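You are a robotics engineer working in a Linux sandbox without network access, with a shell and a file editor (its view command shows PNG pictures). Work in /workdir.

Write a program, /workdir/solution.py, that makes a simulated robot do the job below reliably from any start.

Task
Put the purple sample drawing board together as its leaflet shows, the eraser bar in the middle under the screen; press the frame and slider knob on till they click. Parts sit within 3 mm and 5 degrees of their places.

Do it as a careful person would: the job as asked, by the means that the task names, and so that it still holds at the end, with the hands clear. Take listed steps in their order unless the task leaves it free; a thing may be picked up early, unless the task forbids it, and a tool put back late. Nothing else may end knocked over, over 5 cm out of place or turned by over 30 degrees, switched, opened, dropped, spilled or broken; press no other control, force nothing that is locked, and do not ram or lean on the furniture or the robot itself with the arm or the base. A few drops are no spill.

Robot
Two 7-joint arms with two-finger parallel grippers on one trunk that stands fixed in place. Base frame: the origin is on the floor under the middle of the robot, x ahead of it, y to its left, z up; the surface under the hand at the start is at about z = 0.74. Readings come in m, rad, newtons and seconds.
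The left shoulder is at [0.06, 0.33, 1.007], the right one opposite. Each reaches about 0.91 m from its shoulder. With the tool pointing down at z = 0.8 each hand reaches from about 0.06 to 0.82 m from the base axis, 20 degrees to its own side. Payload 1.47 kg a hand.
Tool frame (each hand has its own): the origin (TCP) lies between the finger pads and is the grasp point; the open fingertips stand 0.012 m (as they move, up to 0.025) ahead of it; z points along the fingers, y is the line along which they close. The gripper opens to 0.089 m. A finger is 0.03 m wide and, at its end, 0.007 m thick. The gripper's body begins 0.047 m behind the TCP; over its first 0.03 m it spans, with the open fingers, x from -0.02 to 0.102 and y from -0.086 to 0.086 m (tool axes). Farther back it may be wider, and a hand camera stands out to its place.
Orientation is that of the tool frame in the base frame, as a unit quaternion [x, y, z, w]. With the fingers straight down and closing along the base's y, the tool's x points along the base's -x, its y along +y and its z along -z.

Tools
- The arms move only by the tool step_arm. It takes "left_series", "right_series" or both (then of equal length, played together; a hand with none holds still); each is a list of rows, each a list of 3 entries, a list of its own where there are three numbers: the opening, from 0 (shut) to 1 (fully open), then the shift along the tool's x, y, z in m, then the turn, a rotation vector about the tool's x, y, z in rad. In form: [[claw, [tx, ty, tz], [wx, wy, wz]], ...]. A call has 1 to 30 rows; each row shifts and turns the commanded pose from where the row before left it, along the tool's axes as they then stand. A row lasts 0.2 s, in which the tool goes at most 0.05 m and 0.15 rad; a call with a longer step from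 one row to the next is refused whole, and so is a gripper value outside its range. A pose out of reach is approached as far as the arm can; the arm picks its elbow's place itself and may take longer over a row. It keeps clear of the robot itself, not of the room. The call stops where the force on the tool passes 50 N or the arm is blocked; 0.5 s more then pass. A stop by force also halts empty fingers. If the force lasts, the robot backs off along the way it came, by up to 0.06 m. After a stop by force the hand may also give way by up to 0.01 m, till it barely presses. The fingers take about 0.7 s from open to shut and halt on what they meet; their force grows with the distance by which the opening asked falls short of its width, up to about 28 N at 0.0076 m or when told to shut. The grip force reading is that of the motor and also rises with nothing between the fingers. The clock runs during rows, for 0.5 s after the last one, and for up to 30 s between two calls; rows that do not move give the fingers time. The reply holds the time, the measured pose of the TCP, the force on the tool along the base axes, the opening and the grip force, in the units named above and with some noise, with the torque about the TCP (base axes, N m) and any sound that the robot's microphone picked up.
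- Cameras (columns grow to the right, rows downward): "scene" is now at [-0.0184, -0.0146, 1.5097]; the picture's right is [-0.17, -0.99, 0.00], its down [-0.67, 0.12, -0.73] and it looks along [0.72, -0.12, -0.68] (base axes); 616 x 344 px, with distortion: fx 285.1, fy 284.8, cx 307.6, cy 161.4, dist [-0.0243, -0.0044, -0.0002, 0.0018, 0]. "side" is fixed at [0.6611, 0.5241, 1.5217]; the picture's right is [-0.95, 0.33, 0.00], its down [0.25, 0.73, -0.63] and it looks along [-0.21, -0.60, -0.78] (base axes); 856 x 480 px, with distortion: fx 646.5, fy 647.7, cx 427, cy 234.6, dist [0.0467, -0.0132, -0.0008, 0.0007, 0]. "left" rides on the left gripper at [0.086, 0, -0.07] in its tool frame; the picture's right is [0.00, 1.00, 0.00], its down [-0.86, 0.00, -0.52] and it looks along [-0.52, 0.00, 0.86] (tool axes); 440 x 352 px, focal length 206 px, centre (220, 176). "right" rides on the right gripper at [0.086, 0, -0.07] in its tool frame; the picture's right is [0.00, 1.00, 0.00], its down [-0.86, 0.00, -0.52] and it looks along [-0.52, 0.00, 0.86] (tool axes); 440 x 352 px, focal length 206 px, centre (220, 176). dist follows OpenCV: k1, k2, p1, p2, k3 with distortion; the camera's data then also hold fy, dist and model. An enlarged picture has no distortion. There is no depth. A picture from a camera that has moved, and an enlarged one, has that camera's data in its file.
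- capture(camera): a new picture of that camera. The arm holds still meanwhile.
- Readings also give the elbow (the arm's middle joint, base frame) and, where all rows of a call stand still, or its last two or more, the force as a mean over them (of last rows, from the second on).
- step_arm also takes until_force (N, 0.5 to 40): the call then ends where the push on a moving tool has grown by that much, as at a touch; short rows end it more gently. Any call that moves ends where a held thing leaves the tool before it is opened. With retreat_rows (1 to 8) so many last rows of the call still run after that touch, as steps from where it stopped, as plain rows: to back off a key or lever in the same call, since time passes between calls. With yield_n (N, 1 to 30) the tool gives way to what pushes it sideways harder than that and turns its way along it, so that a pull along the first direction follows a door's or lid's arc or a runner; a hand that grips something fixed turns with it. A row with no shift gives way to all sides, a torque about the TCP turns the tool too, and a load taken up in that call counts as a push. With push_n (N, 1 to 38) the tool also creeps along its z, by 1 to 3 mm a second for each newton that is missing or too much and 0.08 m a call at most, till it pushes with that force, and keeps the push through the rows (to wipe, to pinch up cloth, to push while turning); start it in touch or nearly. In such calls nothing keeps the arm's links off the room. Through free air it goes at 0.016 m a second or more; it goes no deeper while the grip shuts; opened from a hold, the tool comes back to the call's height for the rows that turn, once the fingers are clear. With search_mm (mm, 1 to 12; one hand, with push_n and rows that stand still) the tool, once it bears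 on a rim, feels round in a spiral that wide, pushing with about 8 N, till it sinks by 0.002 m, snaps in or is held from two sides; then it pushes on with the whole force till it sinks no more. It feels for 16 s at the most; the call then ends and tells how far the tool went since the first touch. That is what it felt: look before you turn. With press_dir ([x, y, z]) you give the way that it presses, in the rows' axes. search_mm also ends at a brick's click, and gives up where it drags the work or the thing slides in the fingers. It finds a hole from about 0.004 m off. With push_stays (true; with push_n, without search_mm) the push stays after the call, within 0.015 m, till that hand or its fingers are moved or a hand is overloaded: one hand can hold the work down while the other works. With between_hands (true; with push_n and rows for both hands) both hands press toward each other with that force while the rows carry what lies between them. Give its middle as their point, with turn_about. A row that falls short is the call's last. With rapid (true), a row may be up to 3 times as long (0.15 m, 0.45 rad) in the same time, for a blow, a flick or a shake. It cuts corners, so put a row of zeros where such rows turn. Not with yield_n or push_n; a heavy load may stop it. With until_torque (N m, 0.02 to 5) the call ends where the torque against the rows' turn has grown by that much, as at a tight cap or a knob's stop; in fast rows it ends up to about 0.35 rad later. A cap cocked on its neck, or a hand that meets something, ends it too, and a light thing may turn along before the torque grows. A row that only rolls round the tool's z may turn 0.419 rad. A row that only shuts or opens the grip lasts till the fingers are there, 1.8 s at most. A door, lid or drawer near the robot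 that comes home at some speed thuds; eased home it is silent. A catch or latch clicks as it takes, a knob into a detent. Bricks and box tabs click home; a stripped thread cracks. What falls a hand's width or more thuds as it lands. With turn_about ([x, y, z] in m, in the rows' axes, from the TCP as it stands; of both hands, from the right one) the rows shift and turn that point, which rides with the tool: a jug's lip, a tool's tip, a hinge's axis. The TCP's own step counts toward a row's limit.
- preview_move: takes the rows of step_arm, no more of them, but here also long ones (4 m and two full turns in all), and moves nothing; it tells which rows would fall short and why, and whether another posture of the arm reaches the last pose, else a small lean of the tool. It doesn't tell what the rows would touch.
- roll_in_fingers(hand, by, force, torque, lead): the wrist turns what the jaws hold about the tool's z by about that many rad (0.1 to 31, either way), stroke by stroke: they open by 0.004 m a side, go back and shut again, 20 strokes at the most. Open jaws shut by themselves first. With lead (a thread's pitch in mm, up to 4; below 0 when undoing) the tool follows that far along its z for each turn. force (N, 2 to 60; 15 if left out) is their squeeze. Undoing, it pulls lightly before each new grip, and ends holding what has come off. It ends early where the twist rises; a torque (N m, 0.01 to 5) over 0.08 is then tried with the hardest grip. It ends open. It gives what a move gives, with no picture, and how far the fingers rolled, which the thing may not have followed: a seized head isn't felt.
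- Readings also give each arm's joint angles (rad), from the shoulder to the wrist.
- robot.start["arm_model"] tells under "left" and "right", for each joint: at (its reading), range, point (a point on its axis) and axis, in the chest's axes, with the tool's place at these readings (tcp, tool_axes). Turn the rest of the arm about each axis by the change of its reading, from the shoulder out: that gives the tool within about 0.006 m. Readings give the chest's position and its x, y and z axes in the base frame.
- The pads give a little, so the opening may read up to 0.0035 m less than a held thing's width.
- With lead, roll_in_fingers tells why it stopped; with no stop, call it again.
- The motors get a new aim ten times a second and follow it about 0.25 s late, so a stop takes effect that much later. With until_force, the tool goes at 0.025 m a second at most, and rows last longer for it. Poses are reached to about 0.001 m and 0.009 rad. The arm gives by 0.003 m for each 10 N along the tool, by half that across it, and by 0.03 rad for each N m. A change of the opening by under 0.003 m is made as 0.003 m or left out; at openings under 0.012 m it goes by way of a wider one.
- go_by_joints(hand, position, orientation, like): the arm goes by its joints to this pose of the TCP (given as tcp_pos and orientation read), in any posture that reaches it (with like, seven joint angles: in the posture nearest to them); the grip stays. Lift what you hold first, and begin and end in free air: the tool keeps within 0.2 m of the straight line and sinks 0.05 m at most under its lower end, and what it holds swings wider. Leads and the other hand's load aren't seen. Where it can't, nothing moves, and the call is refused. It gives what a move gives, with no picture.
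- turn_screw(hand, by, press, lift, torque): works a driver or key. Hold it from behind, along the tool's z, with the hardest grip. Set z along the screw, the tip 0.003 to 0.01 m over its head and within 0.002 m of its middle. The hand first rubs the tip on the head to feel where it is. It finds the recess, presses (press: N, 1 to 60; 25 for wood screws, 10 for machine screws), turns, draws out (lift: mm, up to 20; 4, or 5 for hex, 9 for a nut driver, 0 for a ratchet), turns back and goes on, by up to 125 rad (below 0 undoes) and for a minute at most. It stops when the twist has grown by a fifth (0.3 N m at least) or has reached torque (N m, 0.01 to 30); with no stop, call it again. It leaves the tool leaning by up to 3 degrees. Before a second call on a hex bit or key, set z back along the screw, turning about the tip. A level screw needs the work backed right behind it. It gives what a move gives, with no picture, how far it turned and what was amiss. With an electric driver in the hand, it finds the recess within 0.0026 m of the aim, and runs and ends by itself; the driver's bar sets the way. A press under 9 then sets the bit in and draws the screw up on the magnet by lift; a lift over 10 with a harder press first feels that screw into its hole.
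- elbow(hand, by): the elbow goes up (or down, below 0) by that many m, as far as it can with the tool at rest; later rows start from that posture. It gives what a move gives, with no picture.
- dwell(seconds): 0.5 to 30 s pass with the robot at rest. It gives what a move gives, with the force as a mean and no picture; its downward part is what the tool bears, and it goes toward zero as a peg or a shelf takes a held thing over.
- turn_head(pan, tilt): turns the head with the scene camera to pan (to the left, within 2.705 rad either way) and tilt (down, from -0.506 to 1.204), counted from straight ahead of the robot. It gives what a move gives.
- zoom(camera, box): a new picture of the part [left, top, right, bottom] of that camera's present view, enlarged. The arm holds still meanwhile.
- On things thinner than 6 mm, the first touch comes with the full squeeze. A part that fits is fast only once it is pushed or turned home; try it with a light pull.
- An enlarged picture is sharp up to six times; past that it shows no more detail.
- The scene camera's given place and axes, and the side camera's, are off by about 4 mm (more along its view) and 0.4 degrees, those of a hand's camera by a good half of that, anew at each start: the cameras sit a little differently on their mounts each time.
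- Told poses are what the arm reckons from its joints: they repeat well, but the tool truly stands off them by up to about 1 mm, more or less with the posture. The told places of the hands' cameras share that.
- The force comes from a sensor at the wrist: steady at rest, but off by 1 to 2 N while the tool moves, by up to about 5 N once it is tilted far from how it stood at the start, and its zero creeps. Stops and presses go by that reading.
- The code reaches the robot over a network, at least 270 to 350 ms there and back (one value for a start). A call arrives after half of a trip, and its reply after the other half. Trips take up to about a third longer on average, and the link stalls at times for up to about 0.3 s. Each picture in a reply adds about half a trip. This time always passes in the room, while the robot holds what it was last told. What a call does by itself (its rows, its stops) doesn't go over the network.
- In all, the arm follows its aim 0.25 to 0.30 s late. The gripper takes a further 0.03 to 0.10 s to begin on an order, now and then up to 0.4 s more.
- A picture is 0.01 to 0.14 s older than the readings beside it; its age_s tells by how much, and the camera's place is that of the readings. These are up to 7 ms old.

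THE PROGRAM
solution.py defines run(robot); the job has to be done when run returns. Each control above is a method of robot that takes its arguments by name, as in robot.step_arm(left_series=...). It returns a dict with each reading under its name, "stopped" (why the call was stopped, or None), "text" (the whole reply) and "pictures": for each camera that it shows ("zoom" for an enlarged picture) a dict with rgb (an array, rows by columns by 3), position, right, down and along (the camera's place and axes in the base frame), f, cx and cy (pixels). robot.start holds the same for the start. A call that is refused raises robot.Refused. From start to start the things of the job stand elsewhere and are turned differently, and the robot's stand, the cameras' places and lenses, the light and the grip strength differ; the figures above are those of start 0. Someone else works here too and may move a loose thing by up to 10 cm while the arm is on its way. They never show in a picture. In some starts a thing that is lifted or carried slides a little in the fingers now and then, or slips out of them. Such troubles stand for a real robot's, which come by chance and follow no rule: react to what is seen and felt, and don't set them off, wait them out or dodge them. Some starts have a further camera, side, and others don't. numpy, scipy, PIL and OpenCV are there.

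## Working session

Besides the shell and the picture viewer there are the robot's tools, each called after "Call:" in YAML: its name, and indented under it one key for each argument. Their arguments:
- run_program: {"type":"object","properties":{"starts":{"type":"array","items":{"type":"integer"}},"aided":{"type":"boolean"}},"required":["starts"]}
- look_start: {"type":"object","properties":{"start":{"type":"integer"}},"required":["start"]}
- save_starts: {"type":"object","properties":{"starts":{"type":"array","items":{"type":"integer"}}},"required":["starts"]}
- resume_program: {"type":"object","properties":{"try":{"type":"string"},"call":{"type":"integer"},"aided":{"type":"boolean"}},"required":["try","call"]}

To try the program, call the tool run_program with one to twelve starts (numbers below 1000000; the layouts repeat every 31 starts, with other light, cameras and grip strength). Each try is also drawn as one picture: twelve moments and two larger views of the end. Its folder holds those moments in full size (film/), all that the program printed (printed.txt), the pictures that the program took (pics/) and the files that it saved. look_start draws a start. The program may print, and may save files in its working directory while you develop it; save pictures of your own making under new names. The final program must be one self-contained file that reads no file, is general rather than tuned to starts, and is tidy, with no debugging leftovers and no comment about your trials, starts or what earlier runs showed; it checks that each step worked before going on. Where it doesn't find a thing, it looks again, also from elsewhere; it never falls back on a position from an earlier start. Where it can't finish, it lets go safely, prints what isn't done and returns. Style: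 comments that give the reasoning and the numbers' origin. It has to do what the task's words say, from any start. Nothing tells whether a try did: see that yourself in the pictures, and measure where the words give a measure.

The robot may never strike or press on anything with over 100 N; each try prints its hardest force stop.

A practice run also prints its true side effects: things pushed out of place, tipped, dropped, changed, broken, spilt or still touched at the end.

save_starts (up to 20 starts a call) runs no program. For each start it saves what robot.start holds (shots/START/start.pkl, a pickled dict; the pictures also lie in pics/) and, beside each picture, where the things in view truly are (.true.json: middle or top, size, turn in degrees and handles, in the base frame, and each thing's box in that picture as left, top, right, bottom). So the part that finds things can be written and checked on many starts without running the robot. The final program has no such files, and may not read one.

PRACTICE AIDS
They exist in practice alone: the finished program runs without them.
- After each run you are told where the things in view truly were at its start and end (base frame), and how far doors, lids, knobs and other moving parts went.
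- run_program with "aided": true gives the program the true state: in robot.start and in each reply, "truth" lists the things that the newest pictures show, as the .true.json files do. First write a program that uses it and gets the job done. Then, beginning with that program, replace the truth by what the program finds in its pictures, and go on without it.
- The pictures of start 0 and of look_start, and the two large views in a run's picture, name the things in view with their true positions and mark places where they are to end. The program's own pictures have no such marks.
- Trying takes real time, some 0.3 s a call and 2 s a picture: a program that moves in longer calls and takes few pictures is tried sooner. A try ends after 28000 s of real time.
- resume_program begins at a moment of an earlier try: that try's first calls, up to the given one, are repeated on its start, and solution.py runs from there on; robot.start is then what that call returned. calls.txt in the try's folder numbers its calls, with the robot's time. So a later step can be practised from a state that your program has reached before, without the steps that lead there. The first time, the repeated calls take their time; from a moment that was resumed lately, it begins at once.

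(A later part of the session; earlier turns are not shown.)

View /workdir/tmp/m.png

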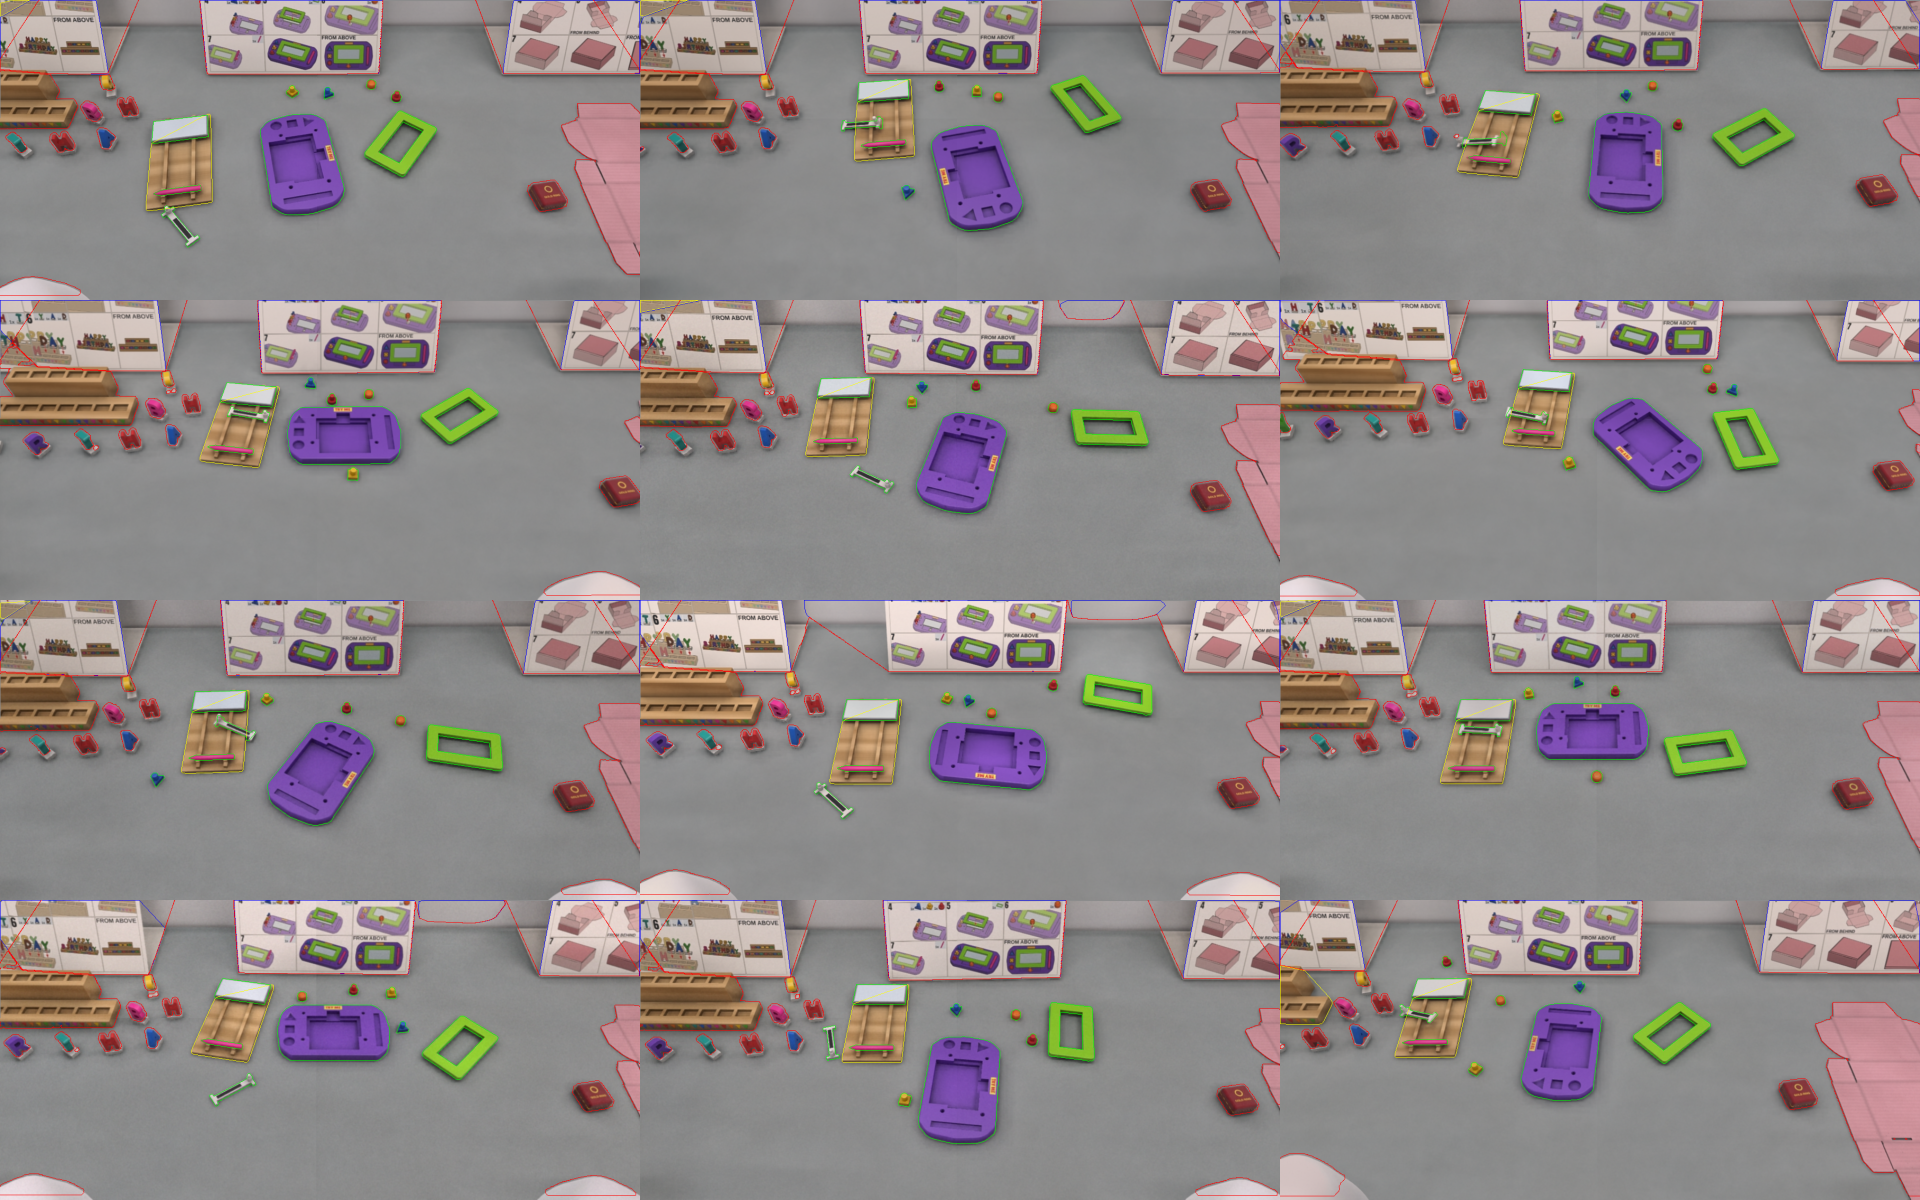

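Call:
run_program:
  starts: [112,113,114,115,116,117,118,119,120,121,122,123]

```text
start 112: the program ran to its end; ended at 807 s after 489 calls; force stops 0; side effects: none; picture: runs/028_start112/film.png
truly, at the start (base frame, m): drawing board case middle [0.684, -0.011, 0.75], turned 179.0 degrees; eraser bar middle [0.579, 0.171, 0.752], turned 103.0 degrees; screen panel middle [0.765, 0.285, 0.76], turned -94.0 degrees; round shape stamp middle [0.522, 0.096, 0.751], turned -10.0 degrees; square shape stamp middle [0.707, 0.169, 0.751], turned -77.0 degrees; triangle shape stamp middle [0.463, 0.101, 0.751], turned -29.0 degrees; drawing stylus middle [0.604, 0.297, 0.761], turned -94.0 degrees; screen frame middle [0.645, -0.201, 0.748], turned -18.0 degrees; slider knob middle [0.802, -0.129, 0.747], turned 27.0 degrees; capital a sign letter middle [0.625, 0.445, 0.765], turned 170.0 degrees
truly, at the end (base frame, m): drawing board case middle [0.686, -0.012, 0.75], turned 179.0 degrees; eraser bar middle [0.687, 0.002, 0.757], turned 179.0 degrees; screen panel middle [0.686, -0.019, 0.756], turned -1.0 degrees; round shape stamp middle [0.783, 0.023, 0.764], turned -42.0 degrees; square shape stamp middle [0.782, -0.012, 0.764], turned -91.0 degrees; triangle shape stamp middle [0.785, -0.044, 0.764], turned -61.0 degrees; drawing stylus middle [0.59, -0.008, 0.76], turned -91.0 degrees; screen frame middle [0.686, -0.02, 0.761], turned -1.0 degrees; slider knob middle [0.688, 0.041, 0.769], turned 101.0 degrees; pink birthday box left front ear middle [0.368, -0.553, 0.741], turned to -0.0 degrees (shut 90.0, open 0.0); pink birthday box wall top middle [0.339, -0.66, 0.741], turned to -0.0 degrees (shut 90.0, open 0.0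); pink birthday box inner wall middle [0.311, -0.66, 0.741], turned to -0.0 degrees (shut 90.0, open 0.0); pink birthday box front wall middle [0.368, -0.66, 0.741], turned to -0.0 degrees (shut 90.0, open 0.0); pink birthday box left side middle [0.461, -0.553, 0.741], turned to -0.0 degrees (shut 90.0, open 0.0); pink birthday box middle [0.461, -0.66, 0.741], turned -90.0 degrees; ring case middle [0.49, -0.445, 0.753], turned -80.0 degrees
truly, parts that move: pink birthday box left front ear turns from 90 (shut) to 0 (open) degrees: -0 at the start, -0 to -0 on the way, -0 at the end; pink birthday box wall top turns from 90 (shut) to 0 (open) degrees: -0 at the start, -0 to -0 on the way, -0 at the end; pink birthday box inner wall turns from 90 (shut) to 0 (open) degrees: -0 at the start, -0 to -0 on the way, -0 at the end; pink birthday box front wall turns from 90 (shut) to 0 (open) degrees: -0 at the start, -0 to -0 on the way, -0 at the end; pink birthday box left side turns from 90 (shut) to 0 (open) degrees: -0 at the start, -0 to -0 on the way, -0 at the end; pink birthday box left back ear turns from 90 (shut) to 0 (open) degrees: 0 at the start, 0 to 0 on the way, 0 at the end; pink birthday box left lid wing turns from 90 (shut) to 0 (open) degrees: 0 at the start, 0 to 0 on the way, 0 at the end
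eraser bar: it is no longer where it was
The drawing board is put together.

start 113: the program ran to its end; ended at 718 s after 460 calls; force stops 0; side effects: none; picture: runs/028_start113/film.png
truly, at the start (base frame, m): drawing board case middle [0.616, 0.081, 0.75], turned 0.0 degrees; eraser bar middle [0.695, 0.327, 0.761], turned 4.0 degrees; screen panel middle [0.767, 0.267, 0.76], turned -85.0 degrees; round shape stamp middle [0.728, -0.061, 0.751], turned 70.0 degrees; square shape stamp middle [0.447, 0.288, 0.751], turned -143.0 degrees; triangle shape stamp middle [0.799, 0.05, 0.751], turned -39.0 degrees; drawing stylus middle [0.606, 0.253, 0.761], turned -85.0 degrees; screen frame middle [0.619, -0.126, 0.748], turned -177.0 degrees; slider knob middle [0.699, -0.251, 0.747], turned 153.0 degrees; ring case middle [0.49, -0.445, 0.753], turned -80.0 degrees; capital a sign letter middle [0.625, 0.445, 0.765], turned 170.0 degrees
truly, at the end (base frame, m): drawing board case middle [0.613, 0.081, 0.75], turned 0.0 degrees; eraser bar middle [0.613, 0.068, 0.757], turned 0.0 degrees; screen panel middle [0.613, 0.089, 0.756], turned 0.0 degrees; round shape stamp middle [0.518, 0.045, 0.764], turned 70.0 degrees; square shape stamp middle [0.517, 0.08, 0.764], turned -180.0 degrees; triangle shape stamp middle [0.52, 0.112, 0.764], turned -120.0 degrees; drawing stylus middle [0.71, 0.082, 0.76], turned 91.0 degrees; screen frame middle [0.613, 0.089, 0.761], turned -180.0 degrees; slider knob middle [0.613, 0.029, 0.769], turned 168.0 degrees; pink birthday box left front ear middle [0.368, -0.553, 0.741], turned to -0.0 degrees (shut 90.0, open 0.0); pink birthday box wall top middle [0.339, -0.66, 0.741], turned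 to -0.0 degrees (shut 90.0, open 0.0); pink birthday box inner wall middle [0.311, -0.66, 0.741], turned to -0.0 degrees (shut 90.0, open 0.0); pink birthday box front wall middle [0.368, -0.66, 0.741], turned to -0.0 degrees (shut 90.0, open 0.0); pink birthday box left side middle [0.46, -0.553, 0.741], turned to -0.0 degrees (shut 90.0, open 0.0); pink birthday box middle [0.46, -0.66, 0.741], turned -90.0 degrees; ring case middle [0.49, -0.445, 0.753], turned -80.0 degrees
truly, parts that move: pink birthday box left front ear turns from 90 (shut) to 0 (open) degrees: -0 at the start, -0 to -0 on the way, -0 at the end; pink birthday box wall top turns from 90 (shut) to 0 (open) degrees: -0 at the start, -0 to -0 on the way, -0 at the end; pink birthday box inner wall turns from 90 (shut) to 0 (open) degrees: -0 at the start, -0 to -0 on the way, -0 at the end; pink birthday box front wall turns from 90 (shut) to 0 (open) degrees: -0 at the start, -0 to -0 on the way, -0 at the end; pink birthday box left side turns from 90 (shut) to 0 (open) degrees: -0 at the start, -0 to -0 on the way, -0 at the end; pink birthday box left back ear turns from 90 (shut) to 0 (open) degrees: 0 at the start, 0 to 0 on the way, 0 at the end; pink birthday box left lid wing turns from 90 (shut) to 0 (open) degrees: 0 at the start, 0 to 0 on the way, 0 at the end
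eraser bar: it is no longer where it was
The drawing board is put together.

start 114: the program ran to its end; ended at 727 s after 458 calls; force stops 0; side effects: none; picture: runs/028_start114/film.png
truly, at the start (base frame, m): drawing board case middle [0.607, 0.11, 0.75], turned -90.0 degrees; eraser bar middle [0.626, 0.345, 0.768], turned -6.0 degrees; screen panel middle [0.716, 0.336, 0.76], turned -96.0 degrees; round shape stamp middle [0.757, 0.212, 0.751], turned -159.0 degrees; square shape stamp middle [0.757, 0.125, 0.751], turned 30.0 degrees; triangle shape stamp middle [0.472, 0.136, 0.751], turned 78.0 degrees; drawing stylus middle [0.555, 0.353, 0.761], turned -96.0 degrees; screen frame middle [0.511, -0.14, 0.748], turned -172.0 degrees; slider knob middle [0.674, -0.059, 0.747], turned -146.0 degrees; parts rest middle [0.646, 0.343, 0.75], turned -96.0 degrees; capital a sign letter middle [0.575, 0.495, 0.765], turned 170.0 degrees; capital h sign letter middle [0.66, 0.47, 0.765], turned -82.0 degrees; capital h sign letter middle [0.56, 0.58, 0.765], turned -78.0 degrees; ring case middle [0.44, -0.395, 0.753], turned -80.0 degrees; capital b sign letter middle [0.645, 0.545, 0.765], turned -110.0 degrees; capital p sign letter middle [0.73, 0.535, 0.765], turned -165.0 degrees
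truly, at the end (base frame, m): drawing board case middle [0.607, 0.113, 0.75], turned -90.0 degrees; eraser bar middle [0.594, 0.112, 0.757], turned -90.0 degrees; screen panel middle [0.615, 0.113, 0.756], turned -90.0 degrees; round shape stamp middle [0.572, 0.209, 0.764], turned 112.0 degrees; square shape stamp middle [0.606, 0.209, 0.764], turned 0.0 degrees; triangle shape stamp middle [0.639, 0.212, 0.764], turned 30.0 degrees; drawing stylus middle [0.605, 0.017, 0.76], turned -1.0 degrees; screen frame middle [0.615, 0.113, 0.761], turned 90.0 degrees; slider knob middle [0.555, 0.113, 0.769], turned 124.0 degrees; pink birthday box front wall middle [0.318, -0.61, 0.741], turned to -0.0 degrees (shut 90.0, open 0.0); pink birthday box left front ear middle [0.318, -0.503, 0.741], turned to -0.0 degrees (shut 90.0, open 0.0); pink birthday box wall top middle [0.289, -0.61, 0.741], turned to -0.0 degrees (shut 90.0, open 0.0); pink birthday box inner wall middle [0.261, -0.61, 0.741], turned to -0.0 degrees (shut 90.0, open 0.0); pink birthday box middle [0.411, -0.61, 0.741], turned -90.0 degrees; pink birthday box left side middle [0.41, -0.503, 0.741], turned to -0.0 degrees (shut 90.0, open 0.0); pink birthday box right front ear middle [0.318, -0.717, 0.741], turned to -0.0 degrees (shut 90.0, open 0.0)
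truly, parts that move: pink birthday box front wall turns from 90 (shut) to 0 (open) degrees: -0 at the start, -0 to -0 on the way, -0 at the end; pink birthday box left front ear turns from 90 (shut) to 0 (open) degrees: -0 at the start, -0 to -0 on the way, -0 at the end; pink birthday box wall top turns from 90 (shut) to 0 (open) degrees: -0 at the start, -0 to -0 on the way, -0 at the end; pink birthday box inner wall turns from 90 (shut) to 0 (open) degrees: -0 at the start, -0 to -0 on the way, -0 at the end; pink birthday box left side turns from 90 (shut) to 0 (open) degrees: -0 at the start, -0 to -0 on the way, -0 at the end; pink birthday box right front ear turns from 90 (shut) to 0 (open) degrees: -0 at the start, -0 to -0 on the way, -0 at the end; pink birthday box left back ear turns from 90 (shut) to 0 (open) degrees: 0 at the start, 0 to 0 on the way, 0 at the end
knob: it can't be made out clearly
The drawing board is put together.

start 115: the program ran to its end; ended at 728 s after 458 calls; force stops 0; side effects: none; picture: runs/028_start115/film.png
truly, at the start (base frame, m): drawing board case middle [0.628, 0.088, 0.75], turned 1.0 degrees; eraser bar middle [0.498, 0.359, 0.752], turned -118.0 degrees; screen panel middle [0.727, 0.309, 0.76], turned -95.0 degrees; round shape stamp middle [0.815, -0.082, 0.751], turned -93.0 degrees; square shape stamp middle [0.768, -0.082, 0.751], turned 117.0 degrees; triangle shape stamp middle [0.696, -0.179, 0.751], turned -171.0 degrees; drawing stylus middle [0.567, 0.323, 0.761], turned -95.0 degrees; screen frame middle [0.639, -0.08, 0.748], turned 10.0 degrees; slider knob middle [0.622, -0.255, 0.747], turned -116.0 degrees; parts rest middle [0.657, 0.315, 0.75], turned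 -95.0 degrees; ring case middle [0.49, -0.445, 0.753], turned -80.0 degrees; capital a sign letter middle [0.625, 0.445, 0.765], turned 170.0 degrees
truly, at the end (base frame, m): drawing board case middle [0.625, 0.089, 0.75], turned 1.0 degrees; eraser bar middle [0.626, 0.075, 0.757], turned 1.0 degrees; screen panel middle [0.626, 0.097, 0.756], turned 1.0 degrees; round shape stamp middle [0.53, 0.051, 0.764], turned -91.0 degrees; square shape stamp middle [0.53, 0.086, 0.764], turned 91.0 degrees; triangle shape stamp middle [0.526, 0.118, 0.764], turned 121.0 degrees; drawing stylus middle [0.722, 0.089, 0.76], turned 91.0 degrees; screen frame middle [0.625, 0.097, 0.761], turned 1.0 degrees; slider knob middle [0.627, 0.036, 0.769], turned -100.0 degrees; pink birthday box left front ear middle [0.368, -0.553, 0.741], turned to -0.0 degrees (shut 90.0, open 0.0); pink birthday box wall top middle [0.339, -0.66, 0.741], turned to -0.0 degrees (shut 90.0, open 0.0); pink birthday box inner wall middle [0.311, -0.66, 0.741], turned to -0.0 degrees (shut 90.0, open 0.0); pink birthday box front wall middle [0.368, -0.66, 0.741], turned to -0.0 degrees (shut 90.0, open 0.0); pink birthday box left side middle [0.46, -0.553, 0.741], turned to -0.0 degrees (shut 90.0, open 0.0); pink birthday box middle [0.46, -0.66, 0.741], turned -90.0 degrees; ring case middle [0.49, -0.445, 0.753], turned -80.0 degrees
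truly, parts that move: pink birthday box left front ear turns from 90 (shut) to 0 (open) degrees: -0 at the start, -0 to -0 on the way, -0 at the end; pink birthday box wall top turns from 90 (shut) to 0 (open) degrees: -0 at the start, -0 to -0 on the way, -0 at the end; pink birthday box inner wall turns from 90 (shut) to 0 (open) degrees: -0 at the start, -0 to -0 on the way, -0 at the end; pink birthday box front wall turns from 90 (shut) to 0 (open) degrees: -0 at the start, -0 to -0 on the way, -0 at the end; pink birthday box left side turns from 90 (shut) to 0 (open) degrees: -0 at the start, -0 to -0 on the way, -0 at the end; pink birthday box left lid wing turns from 90 (shut) to 0 (open) degrees: 0 at the start, 0 to 0 on the way, 0 at the end; pink birthday box left back ear turns from 90 (shut) to 0 (open) degrees: 0 at the start, 0 to 0 on the way, 0 at the end
frame: stopped in row 1 (left hand): the held thing left the tool; the commanded pose is now the measured one
The drawing board is put together.

start 116: the program ran to its end; ended at 672 s after 448 calls; force stops 0; side effects: none; picture: runs/028_start116/film.png
truly, at the start (base frame, m): drawing board case middle [0.607, 0.01, 0.75], turned -90.0 degrees; eraser bar middle [0.485, 0.13, 0.752], turned 4.0 degrees; screen panel middle [0.711, 0.247, 0.76], turned -82.0 degrees; round shape stamp middle [0.739, -0.115, 0.751], turned -18.0 degrees; square shape stamp middle [0.648, -0.233, 0.751], turned -148.0 degrees; triangle shape stamp middle [0.71, -0.059, 0.751], turned -99.0 degrees; drawing stylus middle [0.551, 0.225, 0.761], turned -82.0 degrees; screen frame middle [0.511, -0.234, 0.748], turned 73.0 degrees; slider knob middle [0.723, 0.017, 0.747], turned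 -159.0 degrees; capital a sign letter middle [0.575, 0.395, 0.765], turned 170.0 degrees; parts rest middle [0.641, 0.238, 0.75], turned -82.0 degrees; capital h sign letter middle [0.66, 0.37, 0.765], turned -82.0 degrees; capital h sign letter middle [0.56, 0.48, 0.765], turned -78.0 degrees; capital b sign letter middle [0.645, 0.445, 0.765], turned -110.0 degrees; capital p sign letter middle [0.73, 0.435, 0.765], turned -165.0 degrees; capital t sign letter middle [0.555, 0.57, 0.765], turned -125.0 degrees
truly, at the end (base frame, m): drawing board case middle [0.607, 0.01, 0.75], turned -90.0 degrees; eraser bar middle [0.594, 0.01, 0.757], turned -90.0 degrees; screen panel middle [0.615, 0.01, 0.756], turned -90.0 degrees; round shape stamp middle [0.57, 0.105, 0.764], turned -48.0 degrees; square shape stamp middle [0.606, 0.105, 0.764], turned -180.0 degrees; triangle shape stamp middle [0.643, 0.106, 0.764], turned -90.0 degrees; drawing stylus middle [0.606, -0.087, 0.76], turned 1.0 degrees; screen frame middle [0.615, 0.01, 0.761], turned 90.0 degrees; slider knob middle [0.555, 0.01, 0.769], turned -128.0 degrees; pink birthday box left front ear middle [0.318, -0.603, 0.741], turned to -0.0 degrees (shut 90.0, open 0.0); pink birthday box left side middle [0.411, -0.603, 0.741], turned to -0.0 degrees (shut 90.0, open 0.0); ring case middle [0.44, -0.495, 0.753], turned -80.0 degrees; pink birthday box front wall middle [0.318, -0.71, 0.741], turned to -0.0 degrees (shut 90.0, open 0.0); pink birthday box wall top middle [0.289, -0.71, 0.741], turned to -0.0 degrees (shut 90.0, open 0.0); pink birthday box inner wall middle [0.261, -0.71, 0.741], turned to -0.0 degrees (shut 90.0, open 0.0); pink birthday box middle [0.411, -0.71, 0.741], turned -90.0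 degrees
truly, parts that move: pink birthday box left front ear turns from 90 (shut) to 0 (open) degrees: -0 at the start, -0 to -0 on the way, -0 at the end; pink birthday box left side turns from 90 (shut) to 0 (open) degrees: -0 at the start, -0 to -0 on the way, -0 at the end; pink birthday box front wall turns from 90 (shut) to 0 (open) degrees: -0 at the start, -0 to -0 on the way, -0 at the end; pink birthday box wall top turns from 90 (shut) to 0 (open) degrees: -0 at the start, -0 to -0 on the way, -0 at the end; pink birthday box inner wall turns from 90 (shut) to 0 (open) degrees: -0 at the start, -0 to -0 on the way, -0 at the end; pink birthday box left back ear turns from 90 (shut) to 0 (open) degrees: 0 at the start, 0 to 0 on the way, 0 at the end; pink birthday box left lid wing turns from 90 (shut) to 0 (open) degrees: 0 at the start, 0 to 0 on the way, 0 at the end
eraser bar: it is no longer where it was
The drawing board is put together.

start 117: the program ran to its end; ended at 702 s after 445 calls; force stops 0; side effects: none; picture: runs/028_start117/film.png
truly, at the start (base frame, m): drawing board case middle [0.52, 0.013, 0.75], turned 179.0 degrees; eraser bar middle [0.484, 0.286, 0.752], turned -41.0 degrees; screen panel middle [0.723, 0.281, 0.76], turned -88.0 degrees; round shape stamp middle [0.675, 0.129, 0.751], turned -103.0 degrees; square shape stamp middle [0.612, 0.15, 0.751], turned 70.0 degrees; triangle shape stamp middle [0.731, -0.072, 0.751], turned -155.0 degrees; drawing stylus middle [0.562, 0.277, 0.761], turned -88.0 degrees; screen frame middle [0.548, -0.174, 0.748], turned -156.0 degrees; slider knob middle [0.688, 0.022, 0.747], turned -10.0 degrees; capital a sign letter middle [0.575,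 0.445, 0.765], turned 170.0 degrees; parts rest middle [0.653, 0.279, 0.75], turned -88.0 degrees; capital h sign letter middle [0.66, 0.42, 0.765], turned -82.0 degrees; capital h sign letter middle [0.56, 0.53, 0.765], turned -78.0 degrees; capital b sign letter middle [0.645, 0.495, 0.765], turned -110.0 degrees; ring case middle [0.44, -0.445, 0.753], turned -80.0 degrees; capital p sign letter middle [0.73, 0.485, 0.765], turned -165.0 degrees
truly, at the end (base frame, m): drawing board case middle [0.523, 0.012, 0.75], turned 179.0 degrees; eraser bar middle [0.523, 0.026, 0.757], turned 179.0 degrees; screen panel middle [0.522, 0.004, 0.756], turned -1.0 degrees; round shape stamp middle [0.619, 0.047, 0.764], turned 152.0 degrees; square shape stamp middle [0.619, 0.013, 0.764], turned -1.0 degrees; triangle shape stamp middle [0.618, -0.025, 0.764], turned 179.0 degrees; drawing stylus middle [0.426, 0.015, 0.76], turned -91.0 degrees; screen frame middle [0.523, 0.004, 0.761], turned 179.0 degrees; slider knob middle [0.523, 0.065, 0.769], turned -116.0 degrees; pink birthday box left front ear middle [0.318, -0.553, 0.741], turned to -0.0 degrees (shut 90.0, open 0.0); pink birthday box left side middle [0.41, -0.553, 0.741], turned to -0.0 degrees (shut 90.0, open 0.0); pink birthday box front wall middle [0.318, -0.66, 0.741], turned to -0.0 degrees (shut 90.0, open 0.0); pink birthday box wall top middle [0.289, -0.66, 0.741], turned to -0.0 degrees (shut 90.0, open 0.0); pink birthday box inner wall middle [0.261, -0.66, 0.741], turned to -0.0 degrees (shut 90.0, open 0.0); pink birthday box middle [0.41, -0.66, 0.741], turned -90.0 degrees; ring case middle [0.44, -0.445, 0.753], turned -80.0 degrees
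truly, parts that move: pink birthday box left front ear turns from 90 (shut) to 0 (open) degrees: -0 at the start, -0 to -0 on the way, -0 at the end; pink birthday box left side turns from 90 (shut) to 0 (open) degrees: -0 at the start, -0 to -0 on the way, -0 at the end; pink birthday box front wall turns from 90 (shut) to 0 (open) degrees: -0 at the start, -0 to -0 on the way, -0 at the end; pink birthday box wall top turns from 90 (shut) to 0 (open) degrees: -0 at the start, -0 to -0 on the way, -0 at the end; pink birthday box inner wall turns from 90 (shut) to 0 (open) degrees: -0 at the start, -0 to -0 on the way, -0 at the end; pink birthday box left back ear turns from 90 (shut) to 0 (open) degrees: 0 at the start, 0 to 0 on the way, 0 at the end; pink birthday box left lid wing turns from 90 (shut) to 0 (open) degrees: 0 at the start, 0 to 0 on the way, 0 at the end
The drawing board is put together.

start 118: the program ran to its end; ended at 752 s after 505 calls; force stops 0; side effects: none; picture: runs/028_start118/film.png
truly, at the start (base frame, m): drawing board case middle [0.553, -0.063, 0.75], turned 167.0 degrees; eraser bar middle [0.514, 0.181, 0.752], turned 178.0 degrees; screen panel middle [0.764, 0.184, 0.76], turned -97.0 degrees; round shape stamp middle [0.746, -0.04, 0.751], turned -104.0 degrees; square shape stamp middle [0.718, -0.173, 0.751], turned 4.0 degrees; triangle shape stamp middle [0.723, -0.095, 0.751], turned -164.0 degrees; drawing stylus middle [0.604, 0.204, 0.761], turned -97.0 degrees; screen frame middle [0.755, -0.321, 0.748], turned -96.0 degrees; slider knob middle [0.709, 0.084, 0.747], turned 18.0 degrees
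truly, at the end (base frame, m): drawing board case middle [0.554, -0.063, 0.75], turned 167.0 degrees; eraser bar middle [0.558, -0.051, 0.757], turned 167.0 degrees; screen panel middle [0.553, -0.071, 0.756], turned 167.0 degrees; round shape stamp middle [0.656, -0.05, 0.764], turned -147.0 degrees; square shape stamp middle [0.648, -0.084, 0.764], turned -13.0 degrees; triangle shape stamp middle [0.64, -0.121, 0.764], turned 167.0 degrees; drawing stylus middle [0.461, -0.04, 0.761], turned -103.0 degrees; screen frame middle [0.552, -0.071, 0.761], turned -13.0 degrees; slider knob middle [0.567, -0.013, 0.769], turned -96.0 degrees; pink birthday box left front ear middle [0.368, -0.653, 0.741], turned to -0.0 degrees (shut 90.0, open 0.0); ring case middle [0.49, -0.545, 0.753], turned -80.0 degrees; pink birthday box left side middle [0.461, -0.653, 0.741], turned to -0.0 degrees (shut 90.0, open 0.0); pink birthday box wall top middle [0.339, -0.76, 0.741], turned to -0.0 degrees (shut 90.0, open 0.0); pink birthday box inner wall middle [0.311, -0.76, 0.741], turned to -0.0 degrees (shut 90.0, open 0.0); pink birthday box front wall middle [0.368, -0.76, 0.741], turned to -0.0 degrees (shut 90.0, open 0.0); pink birthday box middle [0.461, -0.76, 0.741], turned -90.0 degrees
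truly, parts that move: pink birthday box left front ear turns from 90 (shut) to 0 (open) degrees: -0 at the start, -0 to -0 on the way, -0 at the end; pink birthday box left side turns from 90 (shut) to 0 (open) degrees: -0 at the start, -0 to -0 on the way, -0 at the end; pink birthday box wall top turns from 90 (shut) to 0 (open) degrees: -0 at the start, -0 to -0 on the way, -0 at the end; pink birthday box inner wall turns from 90 (shut) to 0 (open) degrees: -0 at the start, -0 to -0 on the way, -0 at the end; pink birthday box front wall turns from 90 (shut) to 0 (open) degrees: -0 at the start, -0 to -0 on the way, -0 at the end; pink birthday box left lid wing turns from 90 (shut) to 0 (open) degrees: 0 at the start, 0 to 0 on the way, 0 at the end; pink birthday box left back ear turns from 90 (shut) to 0 (open) degrees: 0 at the start, 0 to 0 on the way, 0 at the end
eraser bar: it is no longer where it was
The drawing board is put together.

start 119: the program ran to its end; ended at 703 s after 435 calls; force stops 0; side effects: none; picture: runs/028_start119/film.png
truly, at the start (base frame, m): drawing board case middle [0.659, -0.079, 0.75], turned 85.0 degrees; eraser bar middle [0.674, 0.179, 0.769], turned -9.0 degrees; screen panel middle [0.746, 0.147, 0.76], turned -96.0 degrees; round shape stamp middle [0.851, 0.206, 0.751], turned 0.0 degrees; square shape stamp middle [0.568, -0.256, 0.751], turned 60.0 degrees; triangle shape stamp middle [0.517, 0.114, 0.751], turned -161.0 degrees; drawing stylus middle [0.586, 0.163, 0.761], turned -96.0 degrees; screen frame middle [0.624, -0.386, 0.748], turned -99.0 degrees; slider knob middle [0.796, -0.056, 0.747], turned -116.0 degrees; capital a sign letter middle [0.625, 0.295, 0.765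], turned 170.0 degrees; capital h sign letter middle [0.61, 0.38, 0.765], turned -78.0 degrees; parts rest middle [0.677, 0.154, 0.75], turned -96.0 degrees; capital h sign letter middle [0.71, 0.27, 0.765], turned -82.0 degrees; capital b sign letter middle [0.695, 0.345, 0.765], turned -110.0 degrees; capital t sign letter middle [0.605, 0.47, 0.765], turned -125.0 degrees
truly, at the end (base frame, m): drawing board case middle [0.658, -0.084, 0.75], turned 85.0 degrees; eraser bar middle [0.67, -0.085, 0.757], turned 85.0 degrees; screen panel middle [0.65, -0.083, 0.756], turned -95.0 degrees; round shape stamp middle [0.686, -0.183, 0.764], turned -20.0 degrees; square shape stamp middle [0.651, -0.18, 0.764], turned 85.0 degrees; triangle shape stamp middle [0.618, -0.181, 0.764], turned -155.0 degrees; drawing stylus middle [0.668, 0.012, 0.76], turned 175.0 degrees; screen frame middle [0.65, -0.084, 0.761], turned -95.0 degrees; slider knob middle [0.709, -0.089, 0.769], turned -148.0 degrees; ring case middle [0.49, -0.595, 0.753], turned -80.0 degrees; pink birthday box left front ear middle [0.368, -0.703, 0.741], turned to -0.0 degrees (shut 90.0, open 0.0); pink birthday box left side middle [0.461, -0.703, 0.741], turned to -0.0 degrees (shut 90.0, open 0.0); pink birthday box wall top middle [0.339, -0.81, 0.741], turned to -0.0 degrees (shut 90.0, open 0.0); pink birthday box inner wall middle [0.311, -0.81, 0.741], turned to -0.0 degrees (shut 90.0, open 0.0); capital r sign letter middle [0.6, 0.57, 0.765], turned -30.0 degrees; pink birthday box front wall middle [0.368, -0.81, 0.741], turned to -0.0 degrees (shut 90.0, open 0.0)
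truly, parts that move: pink birthday box left front ear turns from 90 (shut) to 0 (open) degrees: -0 at the start, -0 to -0 on the way, -0 at the end; pink birthday box left side turns from 90 (shut) to 0 (open) degrees: -0 at the start, -0 to -0 on the way, -0 at the end; pink birthday box wall top turns from 90 (shut) to 0 (open) degrees: -0 at the start, -0 to -0 on the way, -0 at the end; pink birthday box inner wall turns from 90 (shut) to 0 (open) degrees: -0 at the start, -0 to -0 on the way, -0 at the end; pink birthday box front wall turns from 90 (shut) to 0 (open) degrees: -0 at the start, -0 to -0 on the way, -0 at the end; pink birthday box left back ear turns from 90 (shut) to 0 (open) degrees: 0 at the start, 0 to 0 on the way, 0 at the end; pink birthday box left lid wing turns from 90 (shut) to 0 (open) degrees: 0 at the start, 0 to 0 on the way, 0 at the end
The drawing board is put together.

start 120: the program ran to its end; ended at 292 s after 188 calls; force stops 0; side effects: none; picture: runs/028_start120/film.png
truly, at the start (base frame, m): drawing board case middle [0.519, 0.083, 0.75], turned -150.0 degrees; eraser bar middle [0.657, 0.344, 0.767], turned -23.0 degrees; screen panel middle [0.746, 0.352, 0.76], turned -73.0 degrees; round shape stamp middle [0.738, 0.035, 0.751], turned 36.0 degrees; square shape stamp middle [0.728, 0.103, 0.751], turned 80.0 degrees; triangle shape stamp middle [0.418, 0.245, 0.751], turned -158.0 degrees; drawing stylus middle [0.592, 0.305, 0.761], turned -73.0 degrees; screen frame middle [0.621, -0.123, 0.748], turned -6.0 degrees; slider knob middle [0.782, 0.049, 0.747], turned 4.0 degrees; ring case middle [0.49, -0.395, 0.753], turned -80.0 degrees; capital t sign letter middle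 [0.605, 0.67, 0.765], turned -125.0 degrees; capital r sign letter middle [0.6, 0.77, 0.765], turned -30.0 degrees; capital h sign letter middle [0.61, 0.58, 0.765], turned -78.0 degrees
truly, at the end (base frame, m): drawing board case middle [0.519, 0.083, 0.75], turned -150.0 degrees; eraser bar middle [0.513, 0.094, 0.757], turned -151.0 degrees; screen panel middle [0.523, 0.076, 0.756], turned 29.0 degrees; round shape stamp middle [0.738, 0.035, 0.751], turned 36.0 degrees; square shape stamp middle [0.728, 0.103, 0.751], turned 80.0 degrees; triangle shape stamp middle [0.418, 0.245, 0.751], turned -158.0 degrees; drawing stylus middle [0.592, 0.305, 0.761], turned -73.0 degrees; screen frame middle [0.621, -0.123, 0.748], turned -6.0 degrees; slider knob middle [0.782, 0.049, 0.747], turned 4.0 degrees; pink birthday box wall top middle [0.339, -0.61, 0.741], turned to -0.0 degrees (shut 90.0, open 0.0); pink birthday box inner wall middle [0.311, -0.61, 0.741], turned to -0.0 degrees (shut 90.0, open 0.0); pink birthday box front wall middle [0.368, -0.61, 0.741], turned to -0.0 degrees (shut 90.0, open 0.0); pink birthday box left front ear middle [0.368, -0.503, 0.741], turned to -0.0 degrees (shut 90.0, open 0.0); pink birthday box middle [0.461, -0.61, 0.741], turned -90.0 degrees; pink birthday box left side middle [0.46, -0.503, 0.741], turned to -0.0 degrees (shut 90.0, open 0.0); pink birthday box right front ear middle [0.368, -0.717, 0.741], turned to -0.0 degrees (shut 90.0, open 0.0)
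truly, parts that move: pink birthday box wall top turns from 90 (shut) to 0 (open) degrees: -0 at the start, -0 to -0 on the way, -0 at the end; pink birthday box inner wall turns from 90 (shut) to 0 (open) degrees: -0 at the start, -0 to -0 on the way, -0 at the end; pink birthday box front wall turns from 90 (shut) to 0 (open) degrees: -0 at the start, -0 to -0 on the way, -0 at the end; pink birthday box left front ear turns from 90 (shut) to 0 (open) degrees: -0 at the start, -0 to -0 on the way, -0 at the end; pink birthday box left side turns from 90 (shut) to 0 (open) degrees: -0 at the start, -0 to -0 on the way, -0 at the end; pink birthday box right front ear turns from 90 (shut) to 0 (open) degrees: -0 at the start, -0 to -0 on the way, -0 at the end
triangle stamp: no grip reaches it
triangle stamp: no grip reaches it
triangle stamp: no grip reaches it
triangle stamp: no grip reaches it
triangle stamp: no grip reaches it
triangle stamp: no grip reaches it
Not done: triangle stamp, square stamp, round stamp, frame, knob, stylus.

start 121: the program ran to its end; ended at 776 s after 490 calls; force stops 0; side effects: none; picture: runs/028_start121/film.png
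truly, at the start (base frame, m): drawing board case middle [0.679, 0.025, 0.75], turned -92.0 degrees; eraser bar middle [0.675, 0.278, 0.768], turned 161.0 degrees; screen panel middle [0.746, 0.292, 0.76], turned -95.0 degrees; round shape stamp middle [0.787, -0.014, 0.751], turned -136.0 degrees; square shape stamp middle [0.768, 0.177, 0.751], turned -69.0 degrees; triangle shape stamp middle [0.798, 0.113, 0.751], turned 64.0 degrees; drawing stylus middle [0.586, 0.307, 0.761], turned -95.0 degrees; screen frame middle [0.55, -0.225, 0.748], turned -61.0 degrees; slider knob middle [0.605, 0.185, 0.747], turned -58.0 degrees; capital a sign letter middle [0.625, 0.445, 0.765], turned 170.0 degrees; parts rest middle [0.677, 0.299, 0.75], turned -95.0 degrees; capital h sign letter middle [0.61, 0.53, 0.765], turned -78.0 degrees; capital h sign letter middle [0.71, 0.42, 0.765], turned -82.0 degrees; capital b sign letter middle [0.695, 0.495, 0.765], turned -110.0 degrees; capital t sign letter middle [0.605, 0.62, 0.765], turned -125.0 degrees
truly, at the end (base frame, m): drawing board case middle [0.678, 0.023, 0.75], turned -92.0 degrees; eraser bar middle [0.665, 0.024, 0.757], turned -91.0 degrees; screen panel middle [0.686, 0.022, 0.756], turned -92.0 degrees; round shape stamp middle [0.645, 0.119, 0.764], turned 177.0 degrees; square shape stamp middle [0.68, 0.119, 0.764], turned -92.0 degrees; triangle shape stamp middle [0.712, 0.12, 0.764], turned 28.0 degrees; drawing stylus middle [0.674, -0.072, 0.761], turned -2.0 degrees; screen frame middle [0.686, 0.022, 0.761], turned 88.0 degrees; slider knob middle [0.626, 0.024, 0.769], turned -87.0 degrees; pink birthday box left front ear middle [0.368, -0.553, 0.741], turned to -0.0 degrees (shut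 90.0, open 0.0); pink birthday box wall top middle [0.339, -0.66, 0.741], turned to -0.0 degrees (shut 90.0, open 0.0); pink birthday box inner wall middle [0.311, -0.66, 0.741], turned to -0.0 degrees (shut 90.0, open 0.0); pink birthday box front wall middle [0.368, -0.66, 0.741], turned to -0.0 degrees (shut 90.0, open 0.0); pink birthday box left side middle [0.46, -0.553, 0.741], turned to -0.0 degrees (shut 90.0, open 0.0); pink birthday box middle [0.46, -0.66, 0.741], turned -90.0 degrees; ring case middle [0.49, -0.445, 0.753], turned -80.0 degrees
truly, parts that move: pink birthday box left front ear turns from 90 (shut) to 0 (open) degrees: -0 at the start, -0 to -0 on the way, -0 at the end; pink birthday box wall top turns from 90 (shut) to 0 (open) degrees: -0 at the start, -0 to -0 on the way, -0 at the end; pink birthday box inner wall turns from 90 (shut) to 0 (open) degrees: -0 at the start, -0 to -0 on the way, -0 at the end; pink birthday box front wall turns from 90 (shut) to 0 (open) degrees: -0 at the start, -0 to -0 on the way, -0 at the end; pink birthday box left side turns from 90 (shut) to 0 (open) degrees: -0 at the start, -0 to -0 on the way, -0 at the end; pink birthday box left back ear turns from 90 (shut) to 0 (open) degrees: 0 at the start, 0 to 0 on the way, 0 at the end; pink birthday box left lid wing turns from 90 (shut) to 0 (open) degrees: 0 at the start, 0 to 0 on the way, 0 at the end
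triangle stamp: it is no longer where it was
The drawing board is put together.

start 122: the program ran to its end; ended at 717 s after 466 calls; force stops 0; side effects: none; picture: runs/028_start122/film.png
truly, at the start (base frame, m): drawing board case middle [0.5, -0.136, 0.75], turned -179.0 degrees; eraser bar middle [0.577, 0.077, 0.762], turned -11.0 degrees; screen panel middle [0.638, 0.159, 0.76], turned -72.0 degrees; round shape stamp middle [0.67, -0.186, 0.751], turned -79.0 degrees; square shape stamp middle [0.481, -0.004, 0.751], turned 111.0 degrees; triangle shape stamp middle [0.657, -0.051, 0.751], turned 55.0 degrees; drawing stylus middle [0.485, 0.109, 0.761], turned -72.0 degrees; screen frame middle [0.643, -0.409, 0.748], turned -112.0 degrees; slider knob middle [0.558, -0.03, 0.747], turned 92.0 degrees; parts rest middle [0.571, 0.137, 0.75], turned -72.0 degrees; capital a sign letter middle [0.575, 0.295, 0.765], turned 170.0 degrees; capital h sign letter middle [0.66, 0.27, 0.765], turned -82.0 degrees; capital h sign letter middle [0.56, 0.38, 0.765], turned -78.0 degrees; capital b sign letter middle [0.645, 0.345, 0.765], turned -110.0 degrees; capital t sign letter middle [0.555, 0.47, 0.765], turned -125.0 degrees; capital p sign letter middle [0.73, 0.335, 0.765], turned -165.0 degrees
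truly, at the end (base frame, m): drawing board case middle [0.503, -0.137, 0.75], turned -179.0 degrees; eraser bar middle [0.504, -0.124, 0.757], turned -178.0 degrees; screen panel middle [0.503, -0.145, 0.756], turned 1.0 degrees; round shape stamp middle [0.598, -0.099, 0.764], turned -168.0 degrees; square shape stamp middle [0.599, -0.134, 0.764], turned 1.0 degrees; triangle shape stamp middle [0.603, -0.166, 0.764], turned -58.0 degrees; drawing stylus middle [0.407, -0.137, 0.76], turned -89.0 degrees; screen frame middle [0.503, -0.145, 0.761], turned -179.0 degrees; slider knob middle [0.503, -0.085, 0.769], turned 92.0 degrees; ring case middle [0.44, -0.595, 0.753], turned -80.0 degrees; pink birthday box left front ear middle [0.318, -0.703, 0.741], turned to -0.0 degrees (shut 90.0, open 0.0); pink birthday box left side middle [0.411, -0.703, 0.741], turned to -0.0 degrees (shut 90.0, open 0.0); capital r sign letter middle [0.55, 0.57, 0.765], turned -30.0 degrees; pink birthday box left back ear middle [0.502, -0.703, 0.741], turned to 0.0 degrees (shut 90.0, open 0.0); capital t sign letter middle [0.555, 0.47, 0.765], turned -125.0 degrees; capital y sign letter middle [0.555, 0.67, 0.765], turned 10.0 degrees
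truly, parts that move: pink birthday box left front ear turns from 90 (shut) to 0 (open) degrees: -0 at the start, -0 to -0 on the way, -0 at the end; pink birthday box left side turns from 90 (shut) to 0 (open) degrees: -0 at the start, -0 to -0 on the way, -0 at the end; pink birthday box left back ear turns from 90 (shut) to 0 (open) degrees: 0 at the start, 0 to 0 on the way, 0 at the end; pink birthday box front wall turns from 90 (shut) to 0 (open) degrees: -0 at the start, -0 to -0 on the way, -0 at the end; pink birthday box wall top turns from 90 (shut) to 0 (open) degrees: -0 at the start, -0 to -0 on the way, -0 at the end; pink birthday box left lid wing turns from 90 (shut) to 0 (open) degrees: 0 at the start, 0 to 0 on the way, 0 at the end
square stamp: it is no longer where it was
The drawing board is put together.

start 123: the program ran to its end; ended at 690 s after 447 calls; force stops 0; side effects: none; picture: runs/028_start123/film.png
truly, at the start (base frame, m): drawing board case middle [0.607, -0.09, 0.75], turned -90.0 degrees; eraser bar middle [0.621, 0.205, 0.752], turned 85.0 degrees; screen panel middle [0.723, 0.131, 0.76], turned -84.0 degrees; round shape stamp middle [0.735, -0.122, 0.751], turned 25.0 degrees; square shape stamp middle [0.726, -0.204, 0.751], turned 171.0 degrees; triangle shape stamp middle [0.468, -0.078, 0.751], turned 9.0 degrees; drawing stylus middle [0.563, 0.114, 0.761], turned -84.0 degrees; screen frame middle [0.584, -0.34, 0.748], turned 130.0 degrees; slider knob middle [0.712, 0.007, 0.747], turned -83.0 degrees; capital a sign letter middle [0.575, 0.295, 0.765], turned 170.0 degrees; capital h sign letter middle [0.56, 0.38, 0.765], turned -78.0 degrees; capital h sign letter middle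 [0.66, 0.27, 0.765], turned -82.0 degrees; parts rest middle [0.654, 0.124, 0.75], turned -84.0 degrees; capital b sign letter middle [0.645, 0.345, 0.765], turned -110.0 degrees; capital t sign letter middle [0.555, 0.47, 0.765], turned -125.0 degrees; capital p sign letter middle [0.73, 0.335, 0.765], turned -165.0 degrees
truly, at the end (base frame, m): drawing board case middle [0.607, -0.089, 0.75], turned -90.0 degrees; eraser bar middle [0.594, -0.088, 0.757], turned -89.0 degrees; screen panel middle [0.614, -0.089, 0.756], turned -90.0 degrees; round shape stamp middle [0.57, 0.007, 0.764], turned -21.0 degrees; square shape stamp middle [0.605, 0.007, 0.764], turned 90.0 degrees; triangle shape stamp middle [0.637, 0.011, 0.764], turned 30.0 degrees; drawing stylus middle [0.606, -0.185, 0.761], turned 0.0 degrees; screen frame middle [0.615, -0.088, 0.761], turned -90.0 degrees; slider knob middle [0.555, -0.089, 0.769], turned -109.0 degrees; ring case middle [0.44, -0.595, 0.753], turned -80.0 degrees; pink birthday box left front ear middle [0.318, -0.703, 0.741], turned to -0.0 degrees (shut 90.0, open 0.0); pink birthday box left side middle [0.411, -0.703, 0.741], turned to -0.0 degrees (shut 90.0, open 0.0); capital r sign letter middle [0.55, 0.57, 0.765], turned -30.0 degrees; capital t sign letter middle [0.555, 0.47, 0.765], turned -125.0 degrees; pink birthday box left back ear middle [0.502, -0.703, 0.741], turned to 0.0 degrees (shut 90.0, open 0.0); capital y sign letter middle [0.555, 0.67, 0.765], turned 10.0 degrees
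truly, parts that move: pink birthday box left front ear turns from 90 (shut) to 0 (open) degrees: -0 at the start, -0 to -0 on the way, -0 at the end; pink birthday box left side turns from 90 (shut) to 0 (open) degrees: -0 at the start, -0 to -0 on the way, -0 at the end; pink birthday box left back ear turns from 90 (shut) to 0 (open) degrees: 0 at the start, 0 to 0 on the way, 0 at the end; pink birthday box front wall turns from 90 (shut) to 0 (open) degrees: -0 at the start, -0 to -0 on the way, -0 at the end; pink birthday box wall top turns from 90 (shut) to 0 (open) degrees: -0 at the start, -0 to -0 on the way, -0 at the end; pink birthday box left lid wing turns from 90 (shut) to 0 (open) degrees: 0 at the start, 0 to 0 on the way, 0 at the end
The drawing board is put together.
```

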